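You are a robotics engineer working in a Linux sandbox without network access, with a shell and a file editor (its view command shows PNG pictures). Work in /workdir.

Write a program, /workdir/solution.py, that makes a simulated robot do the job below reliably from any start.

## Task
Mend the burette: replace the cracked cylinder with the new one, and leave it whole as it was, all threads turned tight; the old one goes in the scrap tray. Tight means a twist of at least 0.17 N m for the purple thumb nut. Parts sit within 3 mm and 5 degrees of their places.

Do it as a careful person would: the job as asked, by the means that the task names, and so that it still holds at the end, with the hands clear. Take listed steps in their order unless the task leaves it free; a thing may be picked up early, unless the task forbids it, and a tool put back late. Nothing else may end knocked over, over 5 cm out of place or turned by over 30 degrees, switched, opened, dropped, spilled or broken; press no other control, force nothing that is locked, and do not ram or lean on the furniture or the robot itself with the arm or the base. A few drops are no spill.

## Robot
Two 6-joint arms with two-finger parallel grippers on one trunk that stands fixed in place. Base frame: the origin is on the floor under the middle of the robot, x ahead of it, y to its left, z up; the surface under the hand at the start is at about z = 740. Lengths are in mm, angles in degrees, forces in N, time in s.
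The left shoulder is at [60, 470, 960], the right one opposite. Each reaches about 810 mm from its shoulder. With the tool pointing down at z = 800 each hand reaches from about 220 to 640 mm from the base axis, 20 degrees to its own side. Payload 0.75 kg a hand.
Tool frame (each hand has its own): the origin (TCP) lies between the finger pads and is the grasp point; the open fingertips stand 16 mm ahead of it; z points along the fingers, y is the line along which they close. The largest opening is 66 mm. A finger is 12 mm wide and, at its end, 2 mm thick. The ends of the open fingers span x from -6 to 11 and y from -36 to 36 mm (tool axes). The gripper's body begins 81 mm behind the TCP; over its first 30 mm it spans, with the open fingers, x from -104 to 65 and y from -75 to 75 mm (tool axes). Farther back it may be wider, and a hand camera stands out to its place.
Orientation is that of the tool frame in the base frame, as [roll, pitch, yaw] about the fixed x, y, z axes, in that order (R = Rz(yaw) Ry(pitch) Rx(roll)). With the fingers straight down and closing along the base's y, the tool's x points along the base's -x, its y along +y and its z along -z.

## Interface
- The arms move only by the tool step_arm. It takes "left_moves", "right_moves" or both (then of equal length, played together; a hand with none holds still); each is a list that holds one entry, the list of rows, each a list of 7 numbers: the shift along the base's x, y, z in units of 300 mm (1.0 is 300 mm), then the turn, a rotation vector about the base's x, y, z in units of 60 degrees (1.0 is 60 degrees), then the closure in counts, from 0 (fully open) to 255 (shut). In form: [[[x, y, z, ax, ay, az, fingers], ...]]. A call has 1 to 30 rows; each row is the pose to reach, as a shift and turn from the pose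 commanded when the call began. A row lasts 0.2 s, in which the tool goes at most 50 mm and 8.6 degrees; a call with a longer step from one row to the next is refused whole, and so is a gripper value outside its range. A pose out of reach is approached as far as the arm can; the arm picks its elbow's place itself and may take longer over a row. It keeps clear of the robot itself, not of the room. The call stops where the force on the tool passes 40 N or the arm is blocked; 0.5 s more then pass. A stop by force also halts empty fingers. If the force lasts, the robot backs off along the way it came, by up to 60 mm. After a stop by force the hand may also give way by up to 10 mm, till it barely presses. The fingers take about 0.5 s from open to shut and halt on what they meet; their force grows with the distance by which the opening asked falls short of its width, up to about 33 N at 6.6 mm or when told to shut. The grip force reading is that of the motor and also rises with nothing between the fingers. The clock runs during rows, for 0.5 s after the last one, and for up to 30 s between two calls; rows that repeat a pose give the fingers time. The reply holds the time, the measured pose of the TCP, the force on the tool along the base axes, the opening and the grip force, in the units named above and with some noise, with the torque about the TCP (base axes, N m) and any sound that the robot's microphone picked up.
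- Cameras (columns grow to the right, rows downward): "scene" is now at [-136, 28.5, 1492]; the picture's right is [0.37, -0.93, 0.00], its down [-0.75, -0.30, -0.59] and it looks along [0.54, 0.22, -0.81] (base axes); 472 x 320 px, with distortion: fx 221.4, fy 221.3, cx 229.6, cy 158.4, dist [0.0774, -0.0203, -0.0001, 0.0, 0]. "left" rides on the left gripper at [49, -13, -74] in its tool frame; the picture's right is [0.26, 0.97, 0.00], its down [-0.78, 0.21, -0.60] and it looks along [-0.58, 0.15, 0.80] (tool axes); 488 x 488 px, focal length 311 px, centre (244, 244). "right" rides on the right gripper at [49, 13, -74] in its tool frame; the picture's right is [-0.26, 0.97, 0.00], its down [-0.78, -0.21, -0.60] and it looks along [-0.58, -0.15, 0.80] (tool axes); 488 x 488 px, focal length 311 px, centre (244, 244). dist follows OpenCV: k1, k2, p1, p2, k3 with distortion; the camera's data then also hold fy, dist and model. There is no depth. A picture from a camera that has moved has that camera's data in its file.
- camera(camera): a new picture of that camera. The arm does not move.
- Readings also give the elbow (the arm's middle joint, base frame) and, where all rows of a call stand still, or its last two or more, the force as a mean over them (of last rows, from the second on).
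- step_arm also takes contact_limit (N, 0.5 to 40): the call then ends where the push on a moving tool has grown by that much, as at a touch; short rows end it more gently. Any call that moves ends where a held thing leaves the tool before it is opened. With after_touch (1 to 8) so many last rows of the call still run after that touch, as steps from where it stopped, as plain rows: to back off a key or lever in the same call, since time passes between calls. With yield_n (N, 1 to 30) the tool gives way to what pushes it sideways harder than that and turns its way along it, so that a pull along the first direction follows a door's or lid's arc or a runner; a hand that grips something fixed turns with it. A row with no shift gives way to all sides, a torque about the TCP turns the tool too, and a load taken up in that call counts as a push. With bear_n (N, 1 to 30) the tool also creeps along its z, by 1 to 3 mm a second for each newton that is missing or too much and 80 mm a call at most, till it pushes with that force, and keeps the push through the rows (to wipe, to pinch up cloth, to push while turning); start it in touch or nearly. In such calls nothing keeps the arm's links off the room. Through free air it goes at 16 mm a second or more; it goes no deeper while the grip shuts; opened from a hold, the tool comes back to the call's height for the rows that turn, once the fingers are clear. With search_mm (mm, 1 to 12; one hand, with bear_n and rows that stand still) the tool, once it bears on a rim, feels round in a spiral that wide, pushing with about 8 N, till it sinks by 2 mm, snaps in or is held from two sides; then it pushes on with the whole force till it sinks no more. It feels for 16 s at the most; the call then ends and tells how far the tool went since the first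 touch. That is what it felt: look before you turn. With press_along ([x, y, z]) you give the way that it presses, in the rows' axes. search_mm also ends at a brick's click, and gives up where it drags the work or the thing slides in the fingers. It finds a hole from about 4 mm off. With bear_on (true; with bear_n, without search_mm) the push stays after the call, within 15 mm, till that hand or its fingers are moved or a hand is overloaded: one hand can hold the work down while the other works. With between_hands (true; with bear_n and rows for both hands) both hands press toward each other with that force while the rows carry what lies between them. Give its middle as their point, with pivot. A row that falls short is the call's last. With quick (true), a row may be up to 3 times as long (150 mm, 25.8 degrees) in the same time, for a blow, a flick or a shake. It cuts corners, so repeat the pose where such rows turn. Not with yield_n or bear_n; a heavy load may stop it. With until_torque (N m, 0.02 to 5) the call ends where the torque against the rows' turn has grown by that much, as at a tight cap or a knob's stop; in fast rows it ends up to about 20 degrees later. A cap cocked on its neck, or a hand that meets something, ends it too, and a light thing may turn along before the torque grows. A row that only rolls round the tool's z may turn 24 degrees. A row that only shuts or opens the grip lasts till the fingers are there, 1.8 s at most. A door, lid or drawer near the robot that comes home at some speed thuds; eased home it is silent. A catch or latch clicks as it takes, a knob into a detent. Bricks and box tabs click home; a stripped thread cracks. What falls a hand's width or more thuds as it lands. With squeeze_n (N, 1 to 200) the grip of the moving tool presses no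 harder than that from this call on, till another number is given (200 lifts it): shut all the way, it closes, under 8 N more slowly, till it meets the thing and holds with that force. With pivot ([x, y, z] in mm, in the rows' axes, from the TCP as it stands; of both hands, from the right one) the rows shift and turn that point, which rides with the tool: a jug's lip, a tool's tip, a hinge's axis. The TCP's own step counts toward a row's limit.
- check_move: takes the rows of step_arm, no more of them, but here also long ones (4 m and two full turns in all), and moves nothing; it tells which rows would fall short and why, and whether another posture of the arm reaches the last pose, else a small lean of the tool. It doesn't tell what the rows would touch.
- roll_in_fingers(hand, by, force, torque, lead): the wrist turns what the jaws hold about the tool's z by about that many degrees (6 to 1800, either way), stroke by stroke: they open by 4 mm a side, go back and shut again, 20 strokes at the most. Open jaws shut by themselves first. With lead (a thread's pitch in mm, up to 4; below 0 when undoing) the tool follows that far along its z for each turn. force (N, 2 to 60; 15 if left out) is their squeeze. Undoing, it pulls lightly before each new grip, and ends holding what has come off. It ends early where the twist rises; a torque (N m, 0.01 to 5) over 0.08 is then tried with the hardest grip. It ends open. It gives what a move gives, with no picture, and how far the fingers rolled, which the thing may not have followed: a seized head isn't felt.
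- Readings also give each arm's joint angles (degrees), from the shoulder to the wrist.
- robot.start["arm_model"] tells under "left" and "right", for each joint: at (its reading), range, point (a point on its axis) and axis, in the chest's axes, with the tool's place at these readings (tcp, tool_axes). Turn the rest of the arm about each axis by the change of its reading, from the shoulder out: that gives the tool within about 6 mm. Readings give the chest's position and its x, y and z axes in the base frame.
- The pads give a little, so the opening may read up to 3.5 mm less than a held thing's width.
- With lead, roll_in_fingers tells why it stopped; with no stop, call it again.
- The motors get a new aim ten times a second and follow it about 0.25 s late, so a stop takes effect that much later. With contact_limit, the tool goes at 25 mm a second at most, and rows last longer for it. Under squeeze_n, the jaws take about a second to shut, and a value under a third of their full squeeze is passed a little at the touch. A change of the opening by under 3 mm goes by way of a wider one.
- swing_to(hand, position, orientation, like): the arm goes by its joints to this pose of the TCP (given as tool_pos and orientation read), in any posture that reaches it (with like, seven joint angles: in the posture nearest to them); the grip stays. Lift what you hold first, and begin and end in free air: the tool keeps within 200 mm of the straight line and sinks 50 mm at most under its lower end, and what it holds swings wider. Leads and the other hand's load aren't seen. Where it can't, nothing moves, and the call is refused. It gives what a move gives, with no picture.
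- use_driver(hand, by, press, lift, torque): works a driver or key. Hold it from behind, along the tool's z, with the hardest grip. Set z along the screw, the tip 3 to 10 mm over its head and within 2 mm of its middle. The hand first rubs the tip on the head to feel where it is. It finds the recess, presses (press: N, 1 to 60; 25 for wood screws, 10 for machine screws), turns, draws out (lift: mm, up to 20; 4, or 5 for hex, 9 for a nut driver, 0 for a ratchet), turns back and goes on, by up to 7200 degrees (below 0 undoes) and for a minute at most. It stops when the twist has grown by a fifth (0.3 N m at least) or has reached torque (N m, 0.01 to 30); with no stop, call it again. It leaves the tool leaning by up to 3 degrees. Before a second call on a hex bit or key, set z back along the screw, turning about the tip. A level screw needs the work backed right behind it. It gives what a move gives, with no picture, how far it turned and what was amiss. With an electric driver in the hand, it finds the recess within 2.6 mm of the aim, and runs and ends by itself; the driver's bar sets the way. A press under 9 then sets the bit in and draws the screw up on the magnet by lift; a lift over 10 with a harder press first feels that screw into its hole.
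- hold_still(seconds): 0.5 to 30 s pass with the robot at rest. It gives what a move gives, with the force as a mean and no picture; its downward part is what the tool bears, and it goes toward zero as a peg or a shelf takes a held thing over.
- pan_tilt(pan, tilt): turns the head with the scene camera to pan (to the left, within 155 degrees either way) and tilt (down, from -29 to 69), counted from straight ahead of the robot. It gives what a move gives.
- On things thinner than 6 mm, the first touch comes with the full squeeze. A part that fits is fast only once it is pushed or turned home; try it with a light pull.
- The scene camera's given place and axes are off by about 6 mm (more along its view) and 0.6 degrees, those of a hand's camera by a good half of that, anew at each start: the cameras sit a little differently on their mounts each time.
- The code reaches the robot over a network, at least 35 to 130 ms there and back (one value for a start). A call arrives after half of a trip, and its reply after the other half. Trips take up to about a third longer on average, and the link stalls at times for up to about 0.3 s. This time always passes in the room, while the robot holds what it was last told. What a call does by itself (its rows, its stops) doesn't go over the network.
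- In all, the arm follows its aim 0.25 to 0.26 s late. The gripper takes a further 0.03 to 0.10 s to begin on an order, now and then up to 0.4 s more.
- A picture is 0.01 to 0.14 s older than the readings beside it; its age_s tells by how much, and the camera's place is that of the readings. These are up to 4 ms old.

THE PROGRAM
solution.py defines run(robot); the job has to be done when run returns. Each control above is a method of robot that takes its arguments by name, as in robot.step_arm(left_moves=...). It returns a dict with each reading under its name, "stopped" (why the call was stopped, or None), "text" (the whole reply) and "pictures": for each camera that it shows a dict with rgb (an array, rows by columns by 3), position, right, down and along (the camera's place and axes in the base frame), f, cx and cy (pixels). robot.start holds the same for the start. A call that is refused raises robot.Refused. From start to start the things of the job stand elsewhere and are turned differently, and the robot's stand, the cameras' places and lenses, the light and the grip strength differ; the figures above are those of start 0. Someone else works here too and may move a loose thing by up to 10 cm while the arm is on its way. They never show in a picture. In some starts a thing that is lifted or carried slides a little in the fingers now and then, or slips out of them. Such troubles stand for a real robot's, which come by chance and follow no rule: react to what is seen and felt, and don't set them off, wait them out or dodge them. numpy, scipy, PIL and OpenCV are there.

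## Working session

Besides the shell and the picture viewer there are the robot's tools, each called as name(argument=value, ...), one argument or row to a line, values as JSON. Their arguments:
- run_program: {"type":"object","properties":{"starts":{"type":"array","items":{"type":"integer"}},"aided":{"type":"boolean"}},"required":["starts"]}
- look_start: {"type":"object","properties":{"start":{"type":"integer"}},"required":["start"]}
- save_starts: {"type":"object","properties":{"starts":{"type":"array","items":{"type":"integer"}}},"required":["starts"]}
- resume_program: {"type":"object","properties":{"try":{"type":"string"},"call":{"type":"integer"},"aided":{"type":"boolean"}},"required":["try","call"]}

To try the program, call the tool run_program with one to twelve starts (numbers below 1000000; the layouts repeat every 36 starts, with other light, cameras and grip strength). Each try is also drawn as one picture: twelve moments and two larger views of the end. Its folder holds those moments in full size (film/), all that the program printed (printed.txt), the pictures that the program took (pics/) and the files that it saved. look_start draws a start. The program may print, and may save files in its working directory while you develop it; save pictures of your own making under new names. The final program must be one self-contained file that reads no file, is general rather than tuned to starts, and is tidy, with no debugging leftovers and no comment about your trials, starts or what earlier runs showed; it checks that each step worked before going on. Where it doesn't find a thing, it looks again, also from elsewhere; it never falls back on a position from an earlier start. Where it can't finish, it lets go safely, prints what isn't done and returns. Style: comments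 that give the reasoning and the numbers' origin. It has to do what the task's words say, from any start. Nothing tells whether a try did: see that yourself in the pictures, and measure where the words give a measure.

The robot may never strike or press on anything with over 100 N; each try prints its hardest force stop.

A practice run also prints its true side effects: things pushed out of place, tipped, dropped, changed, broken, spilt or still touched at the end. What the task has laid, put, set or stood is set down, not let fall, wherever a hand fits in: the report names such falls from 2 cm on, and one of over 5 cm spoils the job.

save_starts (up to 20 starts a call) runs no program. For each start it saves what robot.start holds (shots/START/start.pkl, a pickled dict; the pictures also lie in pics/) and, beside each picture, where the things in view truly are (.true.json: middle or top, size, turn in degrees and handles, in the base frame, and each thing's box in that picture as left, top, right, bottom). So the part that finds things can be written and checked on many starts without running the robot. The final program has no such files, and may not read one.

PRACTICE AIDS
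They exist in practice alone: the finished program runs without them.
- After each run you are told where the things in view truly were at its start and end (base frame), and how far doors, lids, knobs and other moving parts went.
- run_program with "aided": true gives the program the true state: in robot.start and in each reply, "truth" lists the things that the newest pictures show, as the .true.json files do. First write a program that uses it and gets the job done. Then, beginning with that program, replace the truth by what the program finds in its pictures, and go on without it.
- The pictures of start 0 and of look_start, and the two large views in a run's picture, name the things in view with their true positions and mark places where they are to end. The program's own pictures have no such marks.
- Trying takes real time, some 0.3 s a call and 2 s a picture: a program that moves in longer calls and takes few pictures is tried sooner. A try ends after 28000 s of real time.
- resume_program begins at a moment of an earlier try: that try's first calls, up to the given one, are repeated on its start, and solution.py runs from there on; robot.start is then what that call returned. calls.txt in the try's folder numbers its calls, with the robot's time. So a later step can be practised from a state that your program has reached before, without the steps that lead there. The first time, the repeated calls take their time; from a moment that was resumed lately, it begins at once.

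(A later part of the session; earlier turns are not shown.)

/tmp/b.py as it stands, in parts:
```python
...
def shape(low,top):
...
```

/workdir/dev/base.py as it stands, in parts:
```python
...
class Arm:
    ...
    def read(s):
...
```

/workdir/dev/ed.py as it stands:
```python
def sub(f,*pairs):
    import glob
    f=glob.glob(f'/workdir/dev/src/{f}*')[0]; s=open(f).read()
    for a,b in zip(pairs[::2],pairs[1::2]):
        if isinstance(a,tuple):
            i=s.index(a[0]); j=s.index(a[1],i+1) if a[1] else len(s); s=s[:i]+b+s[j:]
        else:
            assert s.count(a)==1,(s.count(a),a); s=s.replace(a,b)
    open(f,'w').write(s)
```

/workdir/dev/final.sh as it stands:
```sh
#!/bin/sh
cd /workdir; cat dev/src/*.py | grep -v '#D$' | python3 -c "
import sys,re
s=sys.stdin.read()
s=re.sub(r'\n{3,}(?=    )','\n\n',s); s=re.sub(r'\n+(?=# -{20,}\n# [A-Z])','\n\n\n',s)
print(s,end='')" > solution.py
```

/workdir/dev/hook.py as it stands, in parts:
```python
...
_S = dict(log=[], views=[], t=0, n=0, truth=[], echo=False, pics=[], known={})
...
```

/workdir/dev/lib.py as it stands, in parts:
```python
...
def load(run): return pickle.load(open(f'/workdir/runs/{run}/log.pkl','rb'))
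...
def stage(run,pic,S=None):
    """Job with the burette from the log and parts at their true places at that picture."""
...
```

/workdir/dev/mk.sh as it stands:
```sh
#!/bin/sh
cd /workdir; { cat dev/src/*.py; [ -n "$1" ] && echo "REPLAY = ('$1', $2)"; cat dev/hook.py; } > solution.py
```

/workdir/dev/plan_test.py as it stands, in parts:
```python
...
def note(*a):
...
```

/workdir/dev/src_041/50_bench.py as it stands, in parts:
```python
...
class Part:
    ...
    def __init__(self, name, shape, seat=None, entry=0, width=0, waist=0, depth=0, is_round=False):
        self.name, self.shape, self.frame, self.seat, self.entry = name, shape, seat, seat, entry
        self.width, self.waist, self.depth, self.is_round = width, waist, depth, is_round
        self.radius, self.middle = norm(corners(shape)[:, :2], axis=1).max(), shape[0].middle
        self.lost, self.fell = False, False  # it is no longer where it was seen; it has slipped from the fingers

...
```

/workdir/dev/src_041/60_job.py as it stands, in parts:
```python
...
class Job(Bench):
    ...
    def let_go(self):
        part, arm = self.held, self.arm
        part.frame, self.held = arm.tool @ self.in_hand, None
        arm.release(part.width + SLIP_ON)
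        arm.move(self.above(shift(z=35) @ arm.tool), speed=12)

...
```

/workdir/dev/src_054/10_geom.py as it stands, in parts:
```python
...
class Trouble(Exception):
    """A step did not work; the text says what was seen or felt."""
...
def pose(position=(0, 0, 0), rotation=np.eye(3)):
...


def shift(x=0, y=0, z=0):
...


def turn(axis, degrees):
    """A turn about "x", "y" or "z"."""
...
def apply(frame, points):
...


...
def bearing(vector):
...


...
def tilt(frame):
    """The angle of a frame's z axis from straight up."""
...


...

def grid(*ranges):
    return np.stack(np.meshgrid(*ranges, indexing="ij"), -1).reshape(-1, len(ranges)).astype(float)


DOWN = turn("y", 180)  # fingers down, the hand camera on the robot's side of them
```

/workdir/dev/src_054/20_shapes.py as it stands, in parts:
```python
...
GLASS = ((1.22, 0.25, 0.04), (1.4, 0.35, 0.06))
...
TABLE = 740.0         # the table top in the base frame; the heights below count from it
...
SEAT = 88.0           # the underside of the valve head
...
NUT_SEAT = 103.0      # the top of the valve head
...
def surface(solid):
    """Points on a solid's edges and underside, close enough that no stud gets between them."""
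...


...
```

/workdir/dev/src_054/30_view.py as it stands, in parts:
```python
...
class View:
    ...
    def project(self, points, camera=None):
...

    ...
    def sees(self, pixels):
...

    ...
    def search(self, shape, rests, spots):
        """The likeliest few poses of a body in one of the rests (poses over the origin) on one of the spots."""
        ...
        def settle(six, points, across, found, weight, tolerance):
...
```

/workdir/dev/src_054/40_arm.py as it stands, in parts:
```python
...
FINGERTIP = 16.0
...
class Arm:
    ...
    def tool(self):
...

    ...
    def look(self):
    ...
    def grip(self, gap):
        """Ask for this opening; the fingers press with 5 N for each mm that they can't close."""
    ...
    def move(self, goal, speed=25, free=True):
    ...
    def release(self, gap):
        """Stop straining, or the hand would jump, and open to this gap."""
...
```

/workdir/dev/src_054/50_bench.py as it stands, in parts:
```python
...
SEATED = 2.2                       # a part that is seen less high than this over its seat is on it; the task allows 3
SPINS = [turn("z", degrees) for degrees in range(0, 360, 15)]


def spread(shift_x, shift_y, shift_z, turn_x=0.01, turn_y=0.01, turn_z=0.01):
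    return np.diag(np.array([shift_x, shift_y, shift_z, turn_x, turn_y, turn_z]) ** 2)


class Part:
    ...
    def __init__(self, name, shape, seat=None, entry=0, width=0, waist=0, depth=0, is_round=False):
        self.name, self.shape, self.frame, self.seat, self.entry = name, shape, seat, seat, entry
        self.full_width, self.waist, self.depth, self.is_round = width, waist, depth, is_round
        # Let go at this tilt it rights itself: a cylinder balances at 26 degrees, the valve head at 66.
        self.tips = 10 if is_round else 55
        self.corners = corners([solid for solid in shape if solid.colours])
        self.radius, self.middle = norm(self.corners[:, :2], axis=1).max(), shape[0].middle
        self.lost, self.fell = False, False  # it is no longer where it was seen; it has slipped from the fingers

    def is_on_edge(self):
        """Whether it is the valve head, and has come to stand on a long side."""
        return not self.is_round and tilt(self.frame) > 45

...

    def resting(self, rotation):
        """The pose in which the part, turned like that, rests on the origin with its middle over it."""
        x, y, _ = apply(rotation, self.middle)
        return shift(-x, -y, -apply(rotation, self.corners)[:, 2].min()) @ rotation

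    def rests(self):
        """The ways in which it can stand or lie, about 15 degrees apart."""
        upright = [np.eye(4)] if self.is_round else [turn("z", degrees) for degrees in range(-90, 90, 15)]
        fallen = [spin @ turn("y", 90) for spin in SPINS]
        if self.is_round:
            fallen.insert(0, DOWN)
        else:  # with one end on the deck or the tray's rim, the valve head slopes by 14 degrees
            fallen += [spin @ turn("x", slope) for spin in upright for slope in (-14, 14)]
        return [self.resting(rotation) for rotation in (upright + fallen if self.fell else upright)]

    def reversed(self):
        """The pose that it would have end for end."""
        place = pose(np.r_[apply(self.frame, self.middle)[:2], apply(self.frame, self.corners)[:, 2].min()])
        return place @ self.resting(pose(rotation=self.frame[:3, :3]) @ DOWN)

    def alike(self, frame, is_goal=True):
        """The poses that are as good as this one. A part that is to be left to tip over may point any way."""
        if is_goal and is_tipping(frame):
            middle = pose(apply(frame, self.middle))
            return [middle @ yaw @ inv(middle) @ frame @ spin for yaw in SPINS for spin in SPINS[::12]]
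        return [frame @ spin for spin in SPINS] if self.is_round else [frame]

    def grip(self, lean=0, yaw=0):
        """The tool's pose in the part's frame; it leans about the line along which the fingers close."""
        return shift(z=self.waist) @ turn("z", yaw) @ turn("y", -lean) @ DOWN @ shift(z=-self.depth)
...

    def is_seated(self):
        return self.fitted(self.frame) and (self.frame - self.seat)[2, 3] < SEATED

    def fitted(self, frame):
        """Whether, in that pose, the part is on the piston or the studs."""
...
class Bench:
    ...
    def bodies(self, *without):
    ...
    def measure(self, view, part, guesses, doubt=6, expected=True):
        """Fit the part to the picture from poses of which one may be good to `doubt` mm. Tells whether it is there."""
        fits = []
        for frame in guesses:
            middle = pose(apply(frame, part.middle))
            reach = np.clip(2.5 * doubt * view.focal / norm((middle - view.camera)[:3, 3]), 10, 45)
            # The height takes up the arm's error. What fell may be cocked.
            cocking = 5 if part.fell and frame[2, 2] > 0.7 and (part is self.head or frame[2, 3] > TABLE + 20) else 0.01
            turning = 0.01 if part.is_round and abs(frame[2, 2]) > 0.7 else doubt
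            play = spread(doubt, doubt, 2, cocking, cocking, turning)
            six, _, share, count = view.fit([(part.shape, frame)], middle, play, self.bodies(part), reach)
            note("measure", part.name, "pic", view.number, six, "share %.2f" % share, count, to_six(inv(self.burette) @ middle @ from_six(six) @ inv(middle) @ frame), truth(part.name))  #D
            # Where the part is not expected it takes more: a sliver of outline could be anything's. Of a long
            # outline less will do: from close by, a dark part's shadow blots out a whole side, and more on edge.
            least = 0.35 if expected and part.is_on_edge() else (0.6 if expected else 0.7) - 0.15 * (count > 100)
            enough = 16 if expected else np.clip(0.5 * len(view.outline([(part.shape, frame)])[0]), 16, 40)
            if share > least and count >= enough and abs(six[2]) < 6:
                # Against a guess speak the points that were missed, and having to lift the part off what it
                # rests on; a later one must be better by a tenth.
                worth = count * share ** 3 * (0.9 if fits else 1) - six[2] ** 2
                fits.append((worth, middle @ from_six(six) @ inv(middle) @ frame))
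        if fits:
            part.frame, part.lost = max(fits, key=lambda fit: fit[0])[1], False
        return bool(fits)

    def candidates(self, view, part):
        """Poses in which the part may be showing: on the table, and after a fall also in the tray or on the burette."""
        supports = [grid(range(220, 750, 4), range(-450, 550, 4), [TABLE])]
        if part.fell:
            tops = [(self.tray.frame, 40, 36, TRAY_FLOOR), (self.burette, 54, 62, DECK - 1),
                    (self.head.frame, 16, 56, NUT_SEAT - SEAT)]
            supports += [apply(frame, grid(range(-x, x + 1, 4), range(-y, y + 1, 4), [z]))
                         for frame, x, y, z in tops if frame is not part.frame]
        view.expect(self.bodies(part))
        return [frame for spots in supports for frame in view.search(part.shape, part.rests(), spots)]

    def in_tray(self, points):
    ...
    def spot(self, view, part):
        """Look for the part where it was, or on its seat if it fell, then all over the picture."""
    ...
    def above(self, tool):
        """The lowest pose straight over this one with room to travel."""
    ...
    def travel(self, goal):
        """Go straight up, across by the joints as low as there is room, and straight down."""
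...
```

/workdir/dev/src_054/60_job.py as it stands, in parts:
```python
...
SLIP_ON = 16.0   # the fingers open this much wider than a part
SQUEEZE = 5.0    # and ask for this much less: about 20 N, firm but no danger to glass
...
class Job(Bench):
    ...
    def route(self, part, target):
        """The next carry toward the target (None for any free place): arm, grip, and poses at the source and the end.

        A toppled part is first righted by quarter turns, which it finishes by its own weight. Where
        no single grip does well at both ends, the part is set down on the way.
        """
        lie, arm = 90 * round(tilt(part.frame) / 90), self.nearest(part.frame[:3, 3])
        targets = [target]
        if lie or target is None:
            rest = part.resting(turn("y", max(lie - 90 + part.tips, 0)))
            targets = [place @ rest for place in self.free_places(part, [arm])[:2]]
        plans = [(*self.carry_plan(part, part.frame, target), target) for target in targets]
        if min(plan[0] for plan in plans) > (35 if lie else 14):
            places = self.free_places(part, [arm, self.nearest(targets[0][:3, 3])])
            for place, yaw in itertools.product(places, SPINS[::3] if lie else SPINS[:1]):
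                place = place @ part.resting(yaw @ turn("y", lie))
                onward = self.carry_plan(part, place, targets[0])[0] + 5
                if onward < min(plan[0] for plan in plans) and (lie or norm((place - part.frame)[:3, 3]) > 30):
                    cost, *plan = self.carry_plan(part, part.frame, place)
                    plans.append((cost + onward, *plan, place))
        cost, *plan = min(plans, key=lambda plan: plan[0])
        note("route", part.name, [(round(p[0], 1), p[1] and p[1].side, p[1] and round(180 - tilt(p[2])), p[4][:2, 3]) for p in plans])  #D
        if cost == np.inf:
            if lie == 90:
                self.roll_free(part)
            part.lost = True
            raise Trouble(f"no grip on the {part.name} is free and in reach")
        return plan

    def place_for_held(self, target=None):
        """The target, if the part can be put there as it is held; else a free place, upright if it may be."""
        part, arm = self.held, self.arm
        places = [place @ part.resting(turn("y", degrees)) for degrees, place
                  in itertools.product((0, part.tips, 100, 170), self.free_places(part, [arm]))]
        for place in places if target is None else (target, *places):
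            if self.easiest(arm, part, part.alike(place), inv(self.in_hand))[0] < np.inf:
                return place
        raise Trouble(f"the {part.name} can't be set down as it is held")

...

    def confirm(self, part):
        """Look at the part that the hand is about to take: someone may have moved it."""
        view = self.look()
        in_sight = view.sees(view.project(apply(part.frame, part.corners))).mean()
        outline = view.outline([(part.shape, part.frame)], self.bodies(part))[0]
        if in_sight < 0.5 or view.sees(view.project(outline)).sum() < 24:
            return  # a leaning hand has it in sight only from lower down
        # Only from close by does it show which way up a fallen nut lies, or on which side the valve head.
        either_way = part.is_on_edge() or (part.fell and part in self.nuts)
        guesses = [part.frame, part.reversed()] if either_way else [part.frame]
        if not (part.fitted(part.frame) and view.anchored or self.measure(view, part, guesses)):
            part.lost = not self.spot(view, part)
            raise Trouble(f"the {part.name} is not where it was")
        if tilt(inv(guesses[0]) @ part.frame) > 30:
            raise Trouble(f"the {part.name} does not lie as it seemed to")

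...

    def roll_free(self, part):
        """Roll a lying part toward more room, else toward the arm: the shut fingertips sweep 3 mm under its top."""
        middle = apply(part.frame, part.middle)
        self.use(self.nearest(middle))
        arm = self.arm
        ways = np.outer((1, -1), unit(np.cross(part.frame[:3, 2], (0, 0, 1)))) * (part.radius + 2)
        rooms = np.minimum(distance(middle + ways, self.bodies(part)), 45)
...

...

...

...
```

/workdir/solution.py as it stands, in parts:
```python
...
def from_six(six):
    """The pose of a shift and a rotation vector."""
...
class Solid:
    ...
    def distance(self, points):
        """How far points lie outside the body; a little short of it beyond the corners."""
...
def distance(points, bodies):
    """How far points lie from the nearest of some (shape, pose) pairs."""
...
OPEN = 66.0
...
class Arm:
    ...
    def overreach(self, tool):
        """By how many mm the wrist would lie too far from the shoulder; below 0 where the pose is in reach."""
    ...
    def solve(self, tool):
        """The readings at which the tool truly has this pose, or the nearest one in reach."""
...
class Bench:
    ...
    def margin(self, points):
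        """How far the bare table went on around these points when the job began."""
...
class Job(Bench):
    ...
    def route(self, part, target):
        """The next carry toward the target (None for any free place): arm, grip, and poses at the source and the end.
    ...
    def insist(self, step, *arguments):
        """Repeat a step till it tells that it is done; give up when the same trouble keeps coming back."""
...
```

View /workdir/runs/055_start7031/film.png

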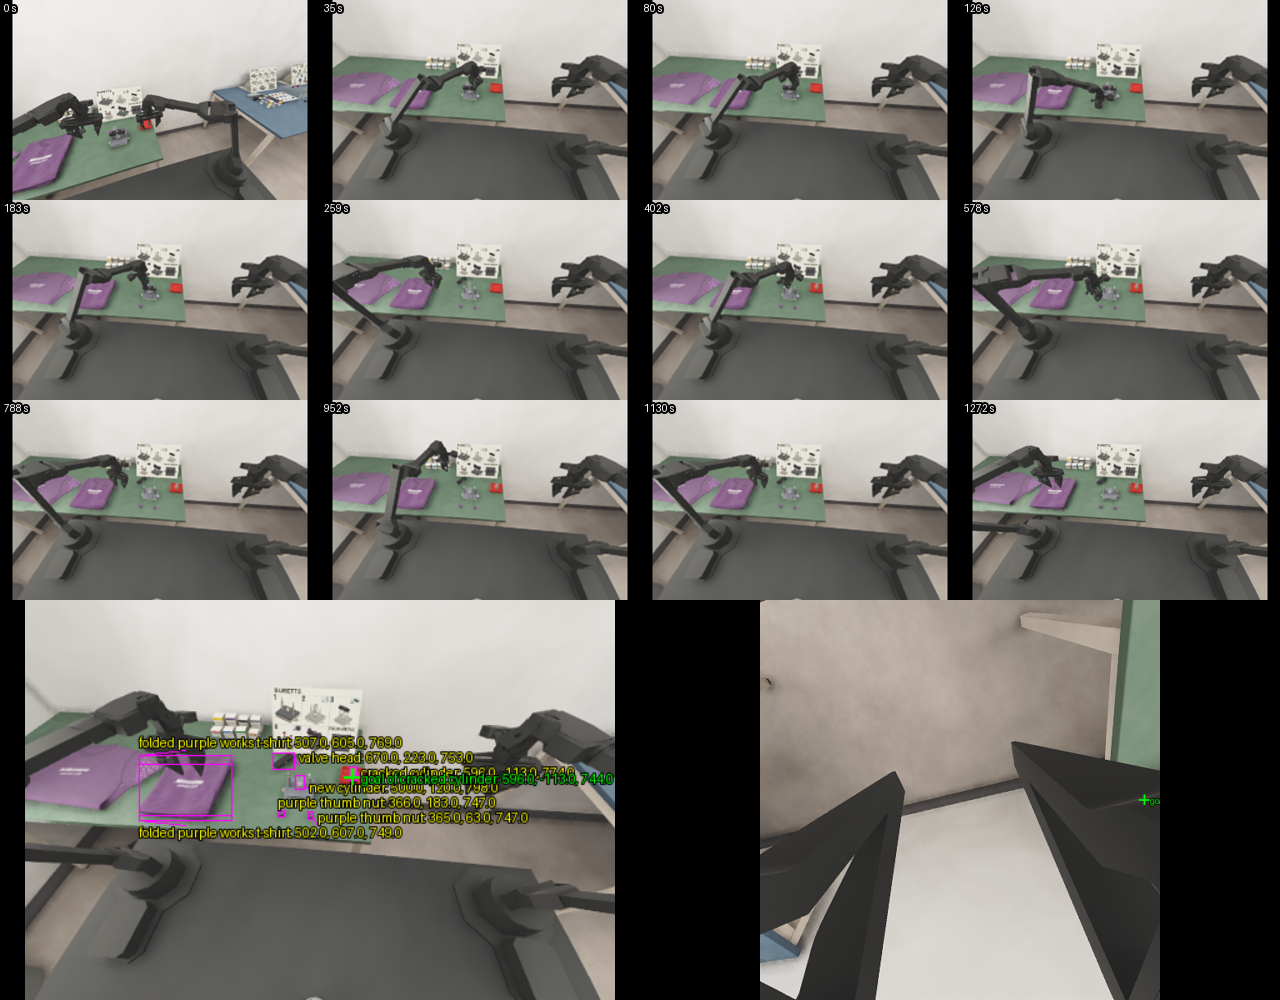

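```bash
cd /workdir; python3 - <<'E'
exec(open('dev/ed.py').read())
sub('10',
'''def grid(*ranges):''',
'''def raised(tool, height):
    """The tool's pose that much higher, without a shift across the fingers: they would catch what is between them."""
    way = (0, 0, 1) - tool[2, 1] * tool[:3, 1]
    return pose(height * way / way[2]) @ tool


def grid(*ranges):''')
sub('50',
'''SPINS = [turn("z", degrees) for degrees in range(0, 360, 15)]
''',
'''SPINS = [turn("z", degrees) for degrees in range(0, 360, 15)]
# How the valve head can rest, as turns from upright: on its underside, a long side, an edge and its lever, or
# the lever. With one end up on the deck or the tray's rim, or down beside the lever, it slopes by 13 degrees.
HEAD_LIES = [*(turn("y", roll) for roll in (0, 90, -90, 120, -120, 180)),
             *(turn("x", slope) @ turn("y", roll) for roll in (0, 180) for slope in (-13, 13))]
''',
'''        # Let go at this tilt it rights itself: a cylinder balances at 26 degrees, the valve head at 66.
        self.tips = 10 if is_round else 55
''',
'''        # Let go at these tilts it settles upright, or else on its side: a cylinder balances at 26 and 154
        # degrees, the valve head at 66 and 147.
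        self.tips = (10, 100) if is_round else (55, 138)
''',
('    def is_on_edge(self):','    def resting('),
'''    def is_on_edge(self, frame):
        """Whether it is the valve head, and in that pose has a long side uppermost."""
        return not self.is_round and 45 < tilt(frame) < 135

    @property
    def width(self):
        return NUT_SEAT - SEAT if self.is_on_edge(self.frame) else self.full_width

''')
E
grep -n "\.width\|is_on_edge\|\.tips\|full_width" dev/src/*.py | cut -c1-170
```

```text
dev/src/50_bench.py:29:        self.full_width, self.waist, self.depth, self.is_round = width, waist, depth, is_round
dev/src/50_bench.py:32:        self.tips = (10, 100) if is_round else (55, 138)
dev/src/50_bench.py:37:    def is_on_edge(self, frame):
dev/src/50_bench.py:43:        return NUT_SEAT - SEAT if self.is_on_edge(self.frame) else self.full_width
dev/src/50_bench.py:81:        if self.is_on_edge():  # it is pinched across its thickness, beside the valve's lever
dev/src/50_bench.py:250:            least = 0.35 if expected and part.is_on_edge() else (0.6 if expected else 0.7) - 0.15 * (count > 100)
dev/src/60_job.py:31:        points = apply(tool, arm.surface(part.width + SLIP_ON))
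dev/src/60_job.py:34:        if room < 0.5 or height < -part.width / 3:  # to spare the table, the grip may end up to that much higher
dev/src/60_job.py:50:        tilts = np.array([0, 0] if part.is_on_edge() else [tilt(source), tilt(target)])  # a lean can make up for these
dev/src/60_job.py:88:            rest = part.resting(turn("y", max(lie - 90 + part.tips, 0)))
dev/src/60_job.py:112:                  in itertools.product((0, part.tips, 100, 170), self.free_places(part, [arm]))]
dev/src/60_job.py:133:            arm.grip(part.width - SQUEEZE)
dev/src/60_job.py:134:        if arm.gap < part.width - 3.5:
dev/src/60_job.py:146:        either_way = part.is_on_edge() or (part.fell and part in self.nuts)
dev/src/60_job.py:157:        arm.grip(part.width + SLIP_ON)
dev/src/60_job.py:168:        arm.grip(part.width - SQUEEZE)
dev/src/60_job.py:169:        if abs(arm.gap - part.width) > 3:
dev/src/60_job.py:212:        arm.release(part.full_width + SLIP_ON)
dev/src/60_job.py:333:        arm.grip(tube.width + 8)
dev/src/60_job.py:338:        arm.stroke(arm.joints[5] - arm.mirror * angle, tube.width - 2.5, 0)
dev/src/60_job.py:340:        arm.release(tube.width + 8)
dev/src/60_job.py:370:        self.arm.grip(nut.width + SLIP_ON)
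dev/src/60_job.py:384:            arm.release(nut.width + SLIP_ON)
dev/src/60_job.py:386:        arm.wind_back(roll, nut.width + 12, goal)
dev/src/60_job.py:399:            arm.stroke(-STROKE * arm.mirror, nut.width - (7 if height < 1 else 4), 0)
dev/src/60_job.py:410:        arm.send([(arm.straining(7), nut.width - SQUEEZE)] * 4)
dev/src/60_job.py:429:                arm.stroke(STROKE * arm.mirror, nut.width - 3, -push)
dev/src/60_job.py:440:        arm.release(nut.width + SLIP_ON)
dev/src/60_job.py:481:        if part and arm.gap < part.width - 3:
```

```bash
cd /workdir; python3 - <<'E'
exec(open('dev/ed.py').read())
sub('50',
'self.full_width, self.waist,','self.width, self.waist,',
('    @property\n    def width(self):','    def resting('),'',
('    def rests(self):','    def alike('),
'''    def rests(self):
        """The ways in which it can stand or lie, about 15 degrees apart, leaving out some that look the same."""
        upright = [np.eye(4)] if self.is_round else [turn("z", degrees) for degrees in range(-90, 90, 15)]
        fallen = [*(spin @ DOWN for spin in upright), *(spin @ turn("y", 90) for spin in SPINS)]
        return [self.resting(rotation) for rotation in (upright + fallen if self.fell else upright)]

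    def turned(self, frame, rotation):
        """The pose in which it rests on the same spot as in this one, but turned like that."""
        place = pose(np.r_[apply(frame, self.middle)[:2], apply(frame, self.corners)[:, 2].min()])
        return place @ self.resting(rotation)

    def reversed(self):
        """The pose that it would have end for end."""
        return self.turned(self.frame, pose(rotation=self.frame[:3, :3]) @ DOWN)

    def lookalikes(self, frame):
        """The other poses that a fallen nut or valve head could have, if from afar it seems to have this one."""
        if not self.fell or self.fitted(frame) or self.shape[0].colours is GLASS:
            return []
        heading = turn("z", bearing(frame[:, 1]) - 90)
        lies = [pose(rotation=frame[:3, :3]) @ DOWN] if self.is_round else [heading @ lie for lie in HEAD_LIES]
        return [self.turned(frame, lie) for lie in lies if tilt(inv(frame) @ lie) > 6]

''',
('        if self.is_on_edge():  # it is pinched','    def is_seated('),
'''        if self.is_on_edge(frame):  # it is pinched across its thickness, beside the valve's lever
            offsets, upright = (-22, 22, -36, 36), pose(self.middle) @ turn("y", 90 * np.sign(frame[2, 0]))
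        else:
            offsets = (0, -18, 18, -36, 36) if self.fell else [0]
            upright = np.eye(4) if frame[2, 2] > 0 else pose(2 * self.middle) @ DOWN
        return [(abs(off), shift(y=off) @ upright @ self.grip(lean, yaw)) for off in offsets for yaw in (-90, 90)]

    def span(self, grip):
        """How far apart it keeps the fingers in this grip."""
        return self.width if abs(grip[2, 1]) < 0.7 else NUT_SEAT - SEAT

''',
'''            cocking = 5 if part.fell and frame[2, 2] > 0.7 and (part is self.head or frame[2, 3] > TABLE + 20) else 0.01
''',
'''            unsteady = abs(frame[2, 2]) > 0.7 if part is self.head else frame[2, 2] > 0.7 and frame[2, 3] > TABLE + 20
            cocking = 5 if part.fell and unsteady else 0.01
''',
'part.is_on_edge() else (0.6','part.is_on_edge(frame) else (0.6',
'''        return [frame for spots in supports for frame in view.search(part.shape, part.rests(), spots)]
''',
'''        found = [view.search(part.shape, part.rests(), spots) for spots in supports]
        return [frame for frames in found if frames for frame in (*frames, *part.lookalikes(frames[0]))]
''')
sub('60',
'arm.surface(part.width + SLIP_ON))','arm.surface(part.span(grip) + SLIP_ON))',
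'''        if room < 0.5 or height < -part.width / 3:  # to spare the table, the grip may end up to that much higher''',
'''        if room < 0.5 or height < -part.span(grip) / 3:  # to spare the table, the grip may end up to that much higher''',
'''        tilts = np.array([0, 0] if part.is_on_edge() else [tilt(source), tilt(target)])  # a lean can make up for these''',
'''        tilts = np.array([tilt(source), tilt(target)]) * part.is_round  # a lean can make up for these''',
'''            rest = part.resting(turn("y", max(lie - 90 + part.tips, 0)))''',
'''            rest = part.resting(turn("y", (0, *part.tips)[lie // 90]))''',
'''part.resting(yaw @ turn("y", lie))''','''part.resting(yaw @ turn("y", np.copysign(lie, -part.frame[2, 0])))''',
'''itertools.product((0, part.tips, 100, 170),''','''itertools.product(sorted({0, 100, 170, *part.tips}),''',
'''        part, arm = self.held, self.arm
        view, pads, best''','''        part, arm, span = self.held, self.arm, self.held.span(inv(self.in_hand))
        view, pads, best''',
'''            arm.grip(part.width - SQUEEZE)
        if arm.gap < part.width - 3.5:''','''            arm.grip(span - SQUEEZE)
        if arm.gap < span - 3.5:''',
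('    def confirm(self, part):','    def roll_free('),
'''    def confirm(self, part, is_last=False):
        """Look at the part that the hand is about to take: someone may have moved it.

        At the last look the fingers' shadow may blot it out; they are around it then, so the grip will tell.
        """
        view, before = self.look(), part.frame
        in_sight = view.sees(view.project(apply(before, part.corners))).mean()
        outline = view.outline([(part.shape, before)], self.bodies(part))[0]
        if in_sight < 0.5 or view.sees(view.project(outline)).sum() < 24:
            return  # a leaning hand has it in sight only from lower down
        guesses = [before] if is_last else [before, *part.lookalikes(before)]
        if not (part.fitted(before) and view.anchored or self.measure(view, part, guesses) or is_last):
            part.lost = not self.spot(view, part)
            raise Trouble(f"the {part.name} is not where it was")
        if tilt(inv(before) @ part.frame) > 20:
            raise Trouble(f"the {part.name} does not lie as it seemed to")

    def close_on(self, part, grip):
        """Come down around the part in three steps, with a look after each, and grip it."""
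        arm, span = self.arm, part.span(grip)
        arm.grip(span + SLIP_ON)
        self.travel(self.above(raised(part.frame @ grip, 30)))
        self.confirm(part)
        top = apply(part.frame, part.corners)[:, 2].max() - apply(part.frame, (0, 0, part.waist))[2]
        arm.move(raised(part.frame @ grip, top + FINGERTIP))
        dip = min(part.frame[2, 3], TABLE) - apply(part.frame @ grip, arm.surface(arm.gap))[:, 2].min()
        for is_last in (False, True):
            self.confirm(part, is_last)
            arm.settle(raised(part.frame @ grip, max(0, dip - 1)), 1)
        # The closing fingers bring the part to their middle.
        in_hand = pose((inv(arm.tool) @ part.frame @ grip)[:3, 3] * (1, 0, 1)) @ inv(grip)
        arm.grip(span - SQUEEZE)
        if abs(arm.gap - span) > 3:
            raise Trouble(f"the fingers closed to {arm.gap} mm on the {part.name}")
        self.held, self.in_hand = part, in_hand

''',
'''        arm.release(part.full_width + SLIP_ON)
        arm.move(self.above(shift(z=35) @ arm.tool), speed=12)''','''        arm.release(part.width + SLIP_ON)
        arm.move(self.above(raised(arm.tool, 35)), speed=12)''',
'if part and arm.gap < part.width - 3:','if part and arm.gap < part.span(inv(self.in_hand)) - 3:')
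E
dev/final.sh; python3 dev/lint.py; ls runs | grep "^05[0-3]"; grep -n "put valve head\|route valve head" runs/053_start5/dbg.txt | cut -c1-200; cat dev/graft.py | head -30
```

```text
1730 lines; >120: 0 >130: 0
[]
unused in moved {'points'}
undefined set() unused const set()
attr never read []
defs never used ['__init__']
self attr undefined set()
050_start6014
051_start6014
052_start6014
053_start11
053_start14
053_start17
053_start2
053_start20
053_start23
053_start26
053_start29
053_start32
053_start35
053_start5
053_start8
138:106 222s route valve head [(np.float64(2.1), 'left', 0, array([390., 330.])), (np.float64(2.1), 'left', 0, array([435., 330.]))]
148:116 234s put valve head 0.71 [390. 330. 740.]
290:226 414s route valve head [(np.float64(2.2), 'left', 0, array([446.27, 123.66]))]
306:240 435s put valve head 1.47 [446.27 123.66 828.  ]
# graft.py run call : replay with the run's own program, then carry on with the present classes
import sys,glob,re
run,call=sys.argv[1],int(sys.argv[2])
old=open(f'/workdir/runs/{run}/solution.py').read(); new=''.join(open(f).read() for f in sorted(glob.glob('/workdir/dev/src/*.py')))
new=new[:new.index('def run(robot)')].replace('class Trouble(Exception):','class _T(Exception):')
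s=re.sub(r'^REPLAY = .*$','',old,flags=re.M)+f'''
REPLAY = ({run!r}, {call})
NEW = {new!r}
_oc = Arm.call
def _graft(self, *a, **k):
    r = _oc(self, *a, **k)
    if len(_S['log']) == {call}:
        olds = {{n: globals()[n] for n in ('Solid', 'View', 'Arm', 'Part', 'Bench', 'Job')}}; keep = {{k: v for k, v in globals().items() if k.isupper()}}
        exec(NEW, globals()); globals().update(keep)
        for n, c in olds.items():
            for k, v in vars(globals()[n]).items():
                if not k.startswith('__'): setattr(c, k, v)
            globals()[n] = c
        Job.tighten = lambda self, nut: True
    return r
Arm.call = _graft
'''
open('/workdir/solution.py','w').write(s)
```

```bash
cd /workdir; cat > dev/toss.py <<'E'

# ---- harness: toss the head again and again, and get it back each time
class Tossed(Exception): pass
_put = Job.put
def _toss(self, point, angles):
    arm, part = self.arm, self.held
    level = pose(point, arm.tool[:3, :3])
    for a in angles:
        tool = pose(point, (from_six(np.r_[0, 0, 0, a * part.frame[:3, 1]]) @ arm.tool)[:3, :3])
        try: tool = self.above(tool)
        except Trouble: continue
        j = arm.solve(tool)
        if arm.overreach(tool) < 0 and j[1] < 66 and abs(j[3]) < 130 and 12 < j[4] < 121 and abs(j[5]) < 165:
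            self.travel(tool)
            note('TOSS', tilt(arm.tool @ self.in_hand), (arm.tool @ self.in_hand)[:3, 3])
            g = arm.asked_gap; arm.grip(OPEN); arm.move(arm.tool @ shift(z=-30), free=False); arm.grip(g)
            raise Tossed
def put(self, place):
    rng = _S.setdefault('rng', np.random.default_rng(int(abs(sum(_S['start']['left_tool_pos']) + sum(_S['start']['left_wrist_force'])) * 10) + SEED))
    part = self.held
    if part is self.head:
        self.bodies()
        if 'aside' not in _S: _S['aside'] = place[:3, 3]
        point = _S['aside'] + rng.uniform(0, 0.5) * (self.burette[:3, 3] - _S['aside'])
        if part.fitted(place):
            note('GOT IT'); _S['flip'] = rng.random() < 0.7
            s = rng.choice((-1, 1)); a = rng.uniform(45, 85)
            _toss(self, point + (0, 0, 130), (s * a, -s * a, s * 50, -s * 50, 30, -30, 0))
        elif part.span(inv(self.in_hand)) < 20 and _S.pop('flip', False):
            note('GOT IT on edge'); s = -np.sign(part.frame[2, 0])
            _toss(self, _S['aside'] + (0, 0, 60), (s * 80, s * 65, s * 50))
    return _put(self, place)
Job.put = put
def _run(robot):
    job = Job(robot)
    job.insist(job.take_stock)
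    for part in (*job.nuts, job.head): job.insist(job.bring, part, 'aside')
    for k in range(TOSSES + 1):
        try: job.insist(job.bring, job.head, 'seat')
        except Tossed:
            job.head.frame, job.head.lost, job.head.fell, job.held = job.arm.tool @ job.in_hand, True, True, None
        except Trouble as t:
            note('TROUBLE FAILED', t); break
        if len(_S['log']) > 420: break
    job.insist(job.leave)
import builtins
print = lambda *a, **k: builtins.print(*a, **k) if k else None
E
dev/mk.sh; { echo "SEED = 1; TOSSES = 8"; cat dev/toss.py; } >> solution.py; python3 -c "exec(open('solution.py').read())"; cat dev/plan_test.py; nproc
```

```text
import sys; exec(open('/workdir/dev/lib.py').read())
_note=note
def note(*a):
    if a[0] in('route','leaflet','burette'): _note(*a)
for r in sorted(glob.glob('runs/017*'))[int(sys.argv[1]):int(sys.argv[2])]:
    print(r); S=load(r[5:]); view,_=getview('',1,S); t0=_time.time()
    job=Job(Logged(None,(r[5:],0))); job.overview=lambda pan:view
    for a in job.arms: a.move=lambda *a,**k:None
    job.survey()
    for part,where in [(p,None) for p in (*job.nuts,job.head)]+[(job.old,job.tray.frame@shift(z=4))]+[(p,p.seat) for p in (job.new,job.head,*job.nuts[::-1])]:
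        if part.frame is None: continue
        try:
          for k in range(3):
            job.arm,grip,f,part.frame=job.route(part,where)
            if where is None or part.frame is where: break
        except Trouble as e: print(e); part.frame=where if where is not None else job.free_places(part,[job.arms[1]])[0]
    print(_time.time()-t0)
2
```

```bash
cd /workdir; tail -5 solution.py; cat > dev/lie_test.py <<'E'
import sys; exec(open('/workdir/dev/lib.py').read())
run=sys.argv[1]; S=load(run)
pic=[int(re.search(r'pic (\d+)',l)[1]) for l in open(f'/workdir/runs/{run}/dbg.txt') if ' scale ' in l and 'pic' in l][-1]
job,view=stage(run,pic,S); _S['echo']=False; _S['mute']=True
h=job.head; aside=h.frame[:3,3].copy(); aside[2]=TABLE; h.fell=True; job.roll_free=lambda p:None
rng=np.random.default_rng(int(sys.argv[2])); print(job.burette[:3,3],aside)
for k in range(int(sys.argv[3])):
    roll=(0,90,120,180)[k%4]*rng.choice((-1,1))
    while True:
        p=aside+np.r_[rng.normal(0,90,2),0]; yaw=rng.uniform(-90,90)
        h.frame=pose(p)@h.resting(turn('z',yaw)@turn('y',roll))
        pts=apply(h.frame,surface(h.shape[0]))
        if distance(pts,job.bodies(h)).min()>0 and job.margin(pts).min()>0: break
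    t=_time.time()
    try:
        arm,grip,f,place=job.route(h,h.seat); r=f'{arm.side} slants {180-tilt(f@grip):.0f} -> tilt {tilt(place):.0f} at {place[:2,3]}'
    except Trouble as e: r='NONE'
    print(roll,np.round(p[:2]),'yaw',round(yaw),'far',round(min(norm((p-a.shoulder)[:2]) for a in job.arms)),'room',round(distance(pts,job.bodies(h)).min()),r,'%.0fs'%(_time.time()-t),flush=True)
E
(timeout 400 python3 dev/lie_test.py 053_start5 1 20 > /tmp/l1.txt 2>&1 &) ; timeout 400 python3 dev/lie_test.py 053_start11 2 20 > /tmp/l2.txt 2>&1; sleep 5; cat /tmp/l1.txt /tmp/l2.txt
```

```text
            note('TROUBLE FAILED', t); break
        if len(_S['log']) > 420: break
    job.insist(job.leave)
import builtins
print = lambda *a, **k: builtins.print(*a, **k) if k else None
[446.27 123.66 740.  ] [384.97 335.12 740.  ]
0 [459. 365.] yaw 81 far 413 room 113 left slants 0 -> tilt 0 at [446.27 123.66] 0s
90 [466. 375.] yaw 59 far 417 room 117 left slants 0 -> tilt 55 at [383.86 330.05] 2s
-120 [418. 362.] yaw 46 far 374 room 101 left slants 30 -> tilt 55 at [428.86 330.05] 3s
-180 [434. 269.] yaw 52 far 425 room 18 left slants 0 -> tilt 138 at [429.98 330.04] 4s
0 [439. 339.] yaw -17 far 401 room 69 left slants 0 -> tilt 0 at [446.27 123.66] 0s
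-90 [315. 312.] yaw 45 far 300 room 68 left slants 0 -> tilt 55 at [428.86 330.05] 1s
-120 [501. 426.] yaw 83 far 444 room 147 left slants 30 -> tilt 55 at [428.86 330.05] 3s
-180 [404. 355.] yaw -69 far 363 room 114 left slants 0 -> tilt 138 at [429.98 330.04] 12s
0 [445. 289.] yaw -7 far 425 room 26 left slants 6 -> tilt 0 at [446.27 123.66] 0s
90 [400. 345.] yaw 63 far 362 room 92 left slants 0 -> tilt 55 at [428.86 330.05] 2s
-120 [378. 250.] yaw 2 far 387 room 7 left slants 30 -> tilt 55 at [428.86 330.05] 1s
180 [394. 338.] yaw -63 far 359 room 93 left slants 0 -> tilt 138 at [429.98 330.04] 14s
0 [465. 364.] yaw -56 far 419 room 96 left slants 0 -> tilt 0 at [446.27 123.66] 0s
90 [451. 290.] yaw -75 far 430 room 63 left slants 0 -> tilt 55 at [428.86 330.05] 4s
-120 [467. 333.] yaw -5 far 430 room 69 left slants 31 -> tilt 55 at [428.86 330.05] 1s
180 [357. 340.] yaw 26 far 324 room 78 left slants 0 -> tilt 138 at [429.98 330.04] 12s
0 [285. 353.] yaw -51 far 254 room 42 left slants 6 -> tilt 0 at [446.27 123.66] 0s
90 [406. 403.] yaw 83 far 353 room 145 left slants 0 -> tilt 55 at [383.86 330.05] 2s
120 [495. 308.] yaw -14 far 464 room 46 left slants 30 -> tilt 55 at [428.86 330.05] 3s
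[505.69 110.93 740.  ] [486.27 337.48 740.  ]
0 [439. 300.] yaw -73 far 415 room 79 left slants 6 -> tilt 0 at [505.69 110.93] 0s
-90 [648. 440.] yaw -56 far 589 room 129 left slants 0 -> tilt 55 at [488.86 329.94] 2s
120 [512. 288.] yaw 11 far 487 room 37 left slants 30 -> tilt 55 at [488.86 329.94] 2s
-180 [458. 308.] yaw 30 far 430 room 61 left slants 0 -> tilt 138 at [489.98 329.95] 11s
0 [477. 387.] yaw 33 far 426 room 113 left slants 6 -> tilt 0 at [505.69 110.93] 0s
-90 [498. 257.] yaw -28 far 487 room 14 left slants 0 -> tilt 55 at [488.86 329.94] 2s
120 [516. 374.] yaw -33 far 466 room 114 left slants 30 -> tilt 55 at [488.86 329.94] 3s
180 [331. 202.] yaw -54 far 381 room 17 left slants 0 -> tilt 138 at [489.98 329.95] 10s
0 [512. 322.] yaw 17 far 475 room 66 left slants 6 -> tilt 0 at [505.69 110.93] 0s
90 [385. 300.] yaw 71 far 367 room 82 left slants 0 -> tilt 55 at [488.86 329.94] 2s
-120 [417. 240.] yaw 35 far 425 room 14 left slants 30 -> tilt 55 at [488.86 329.94] 2s
180 [574. 316.] yaw -51 far 536 room 77 left slants 0 -> tilt 138 at [489.98 329.95] 10s
0 [461. 268.] yaw -59 far 449 room 49 left slants 6 -> tilt 0 at [505.69 110.93] 0s
-90 [469. 321.] yaw -86 far 435 room 101 left slants 0 -> tilt 55 at [488.86 329.94] 2s
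120 [594. 344.] yaw 79 far 549 room 94 left slants 30 -> tilt 55 at [488.86 329.94] 1s
180 [485. 271.] yaw 21 far 470 room 21 left slants 0 -> tilt 138 at [489.98 329.95] 9s
0 [373. 258.] yaw 34 far 378 room 17 left slants 6 -> tilt 0 at [505.69 110.93] 0s
90 [518. 375.] yaw -37 far 468 room 112 left slants 0 -> tilt 55 at [488.86 329.94] 4s
-120 [567. 328.] yaw -37 far 526 room 82 left slants 30 -> tilt 55 at [488.86 329.94] 1s
180 [474. 256.] yaw -70 far 466 room 39 left slants 0 -> tilt 138 at [489.98 329.95] 14s
```

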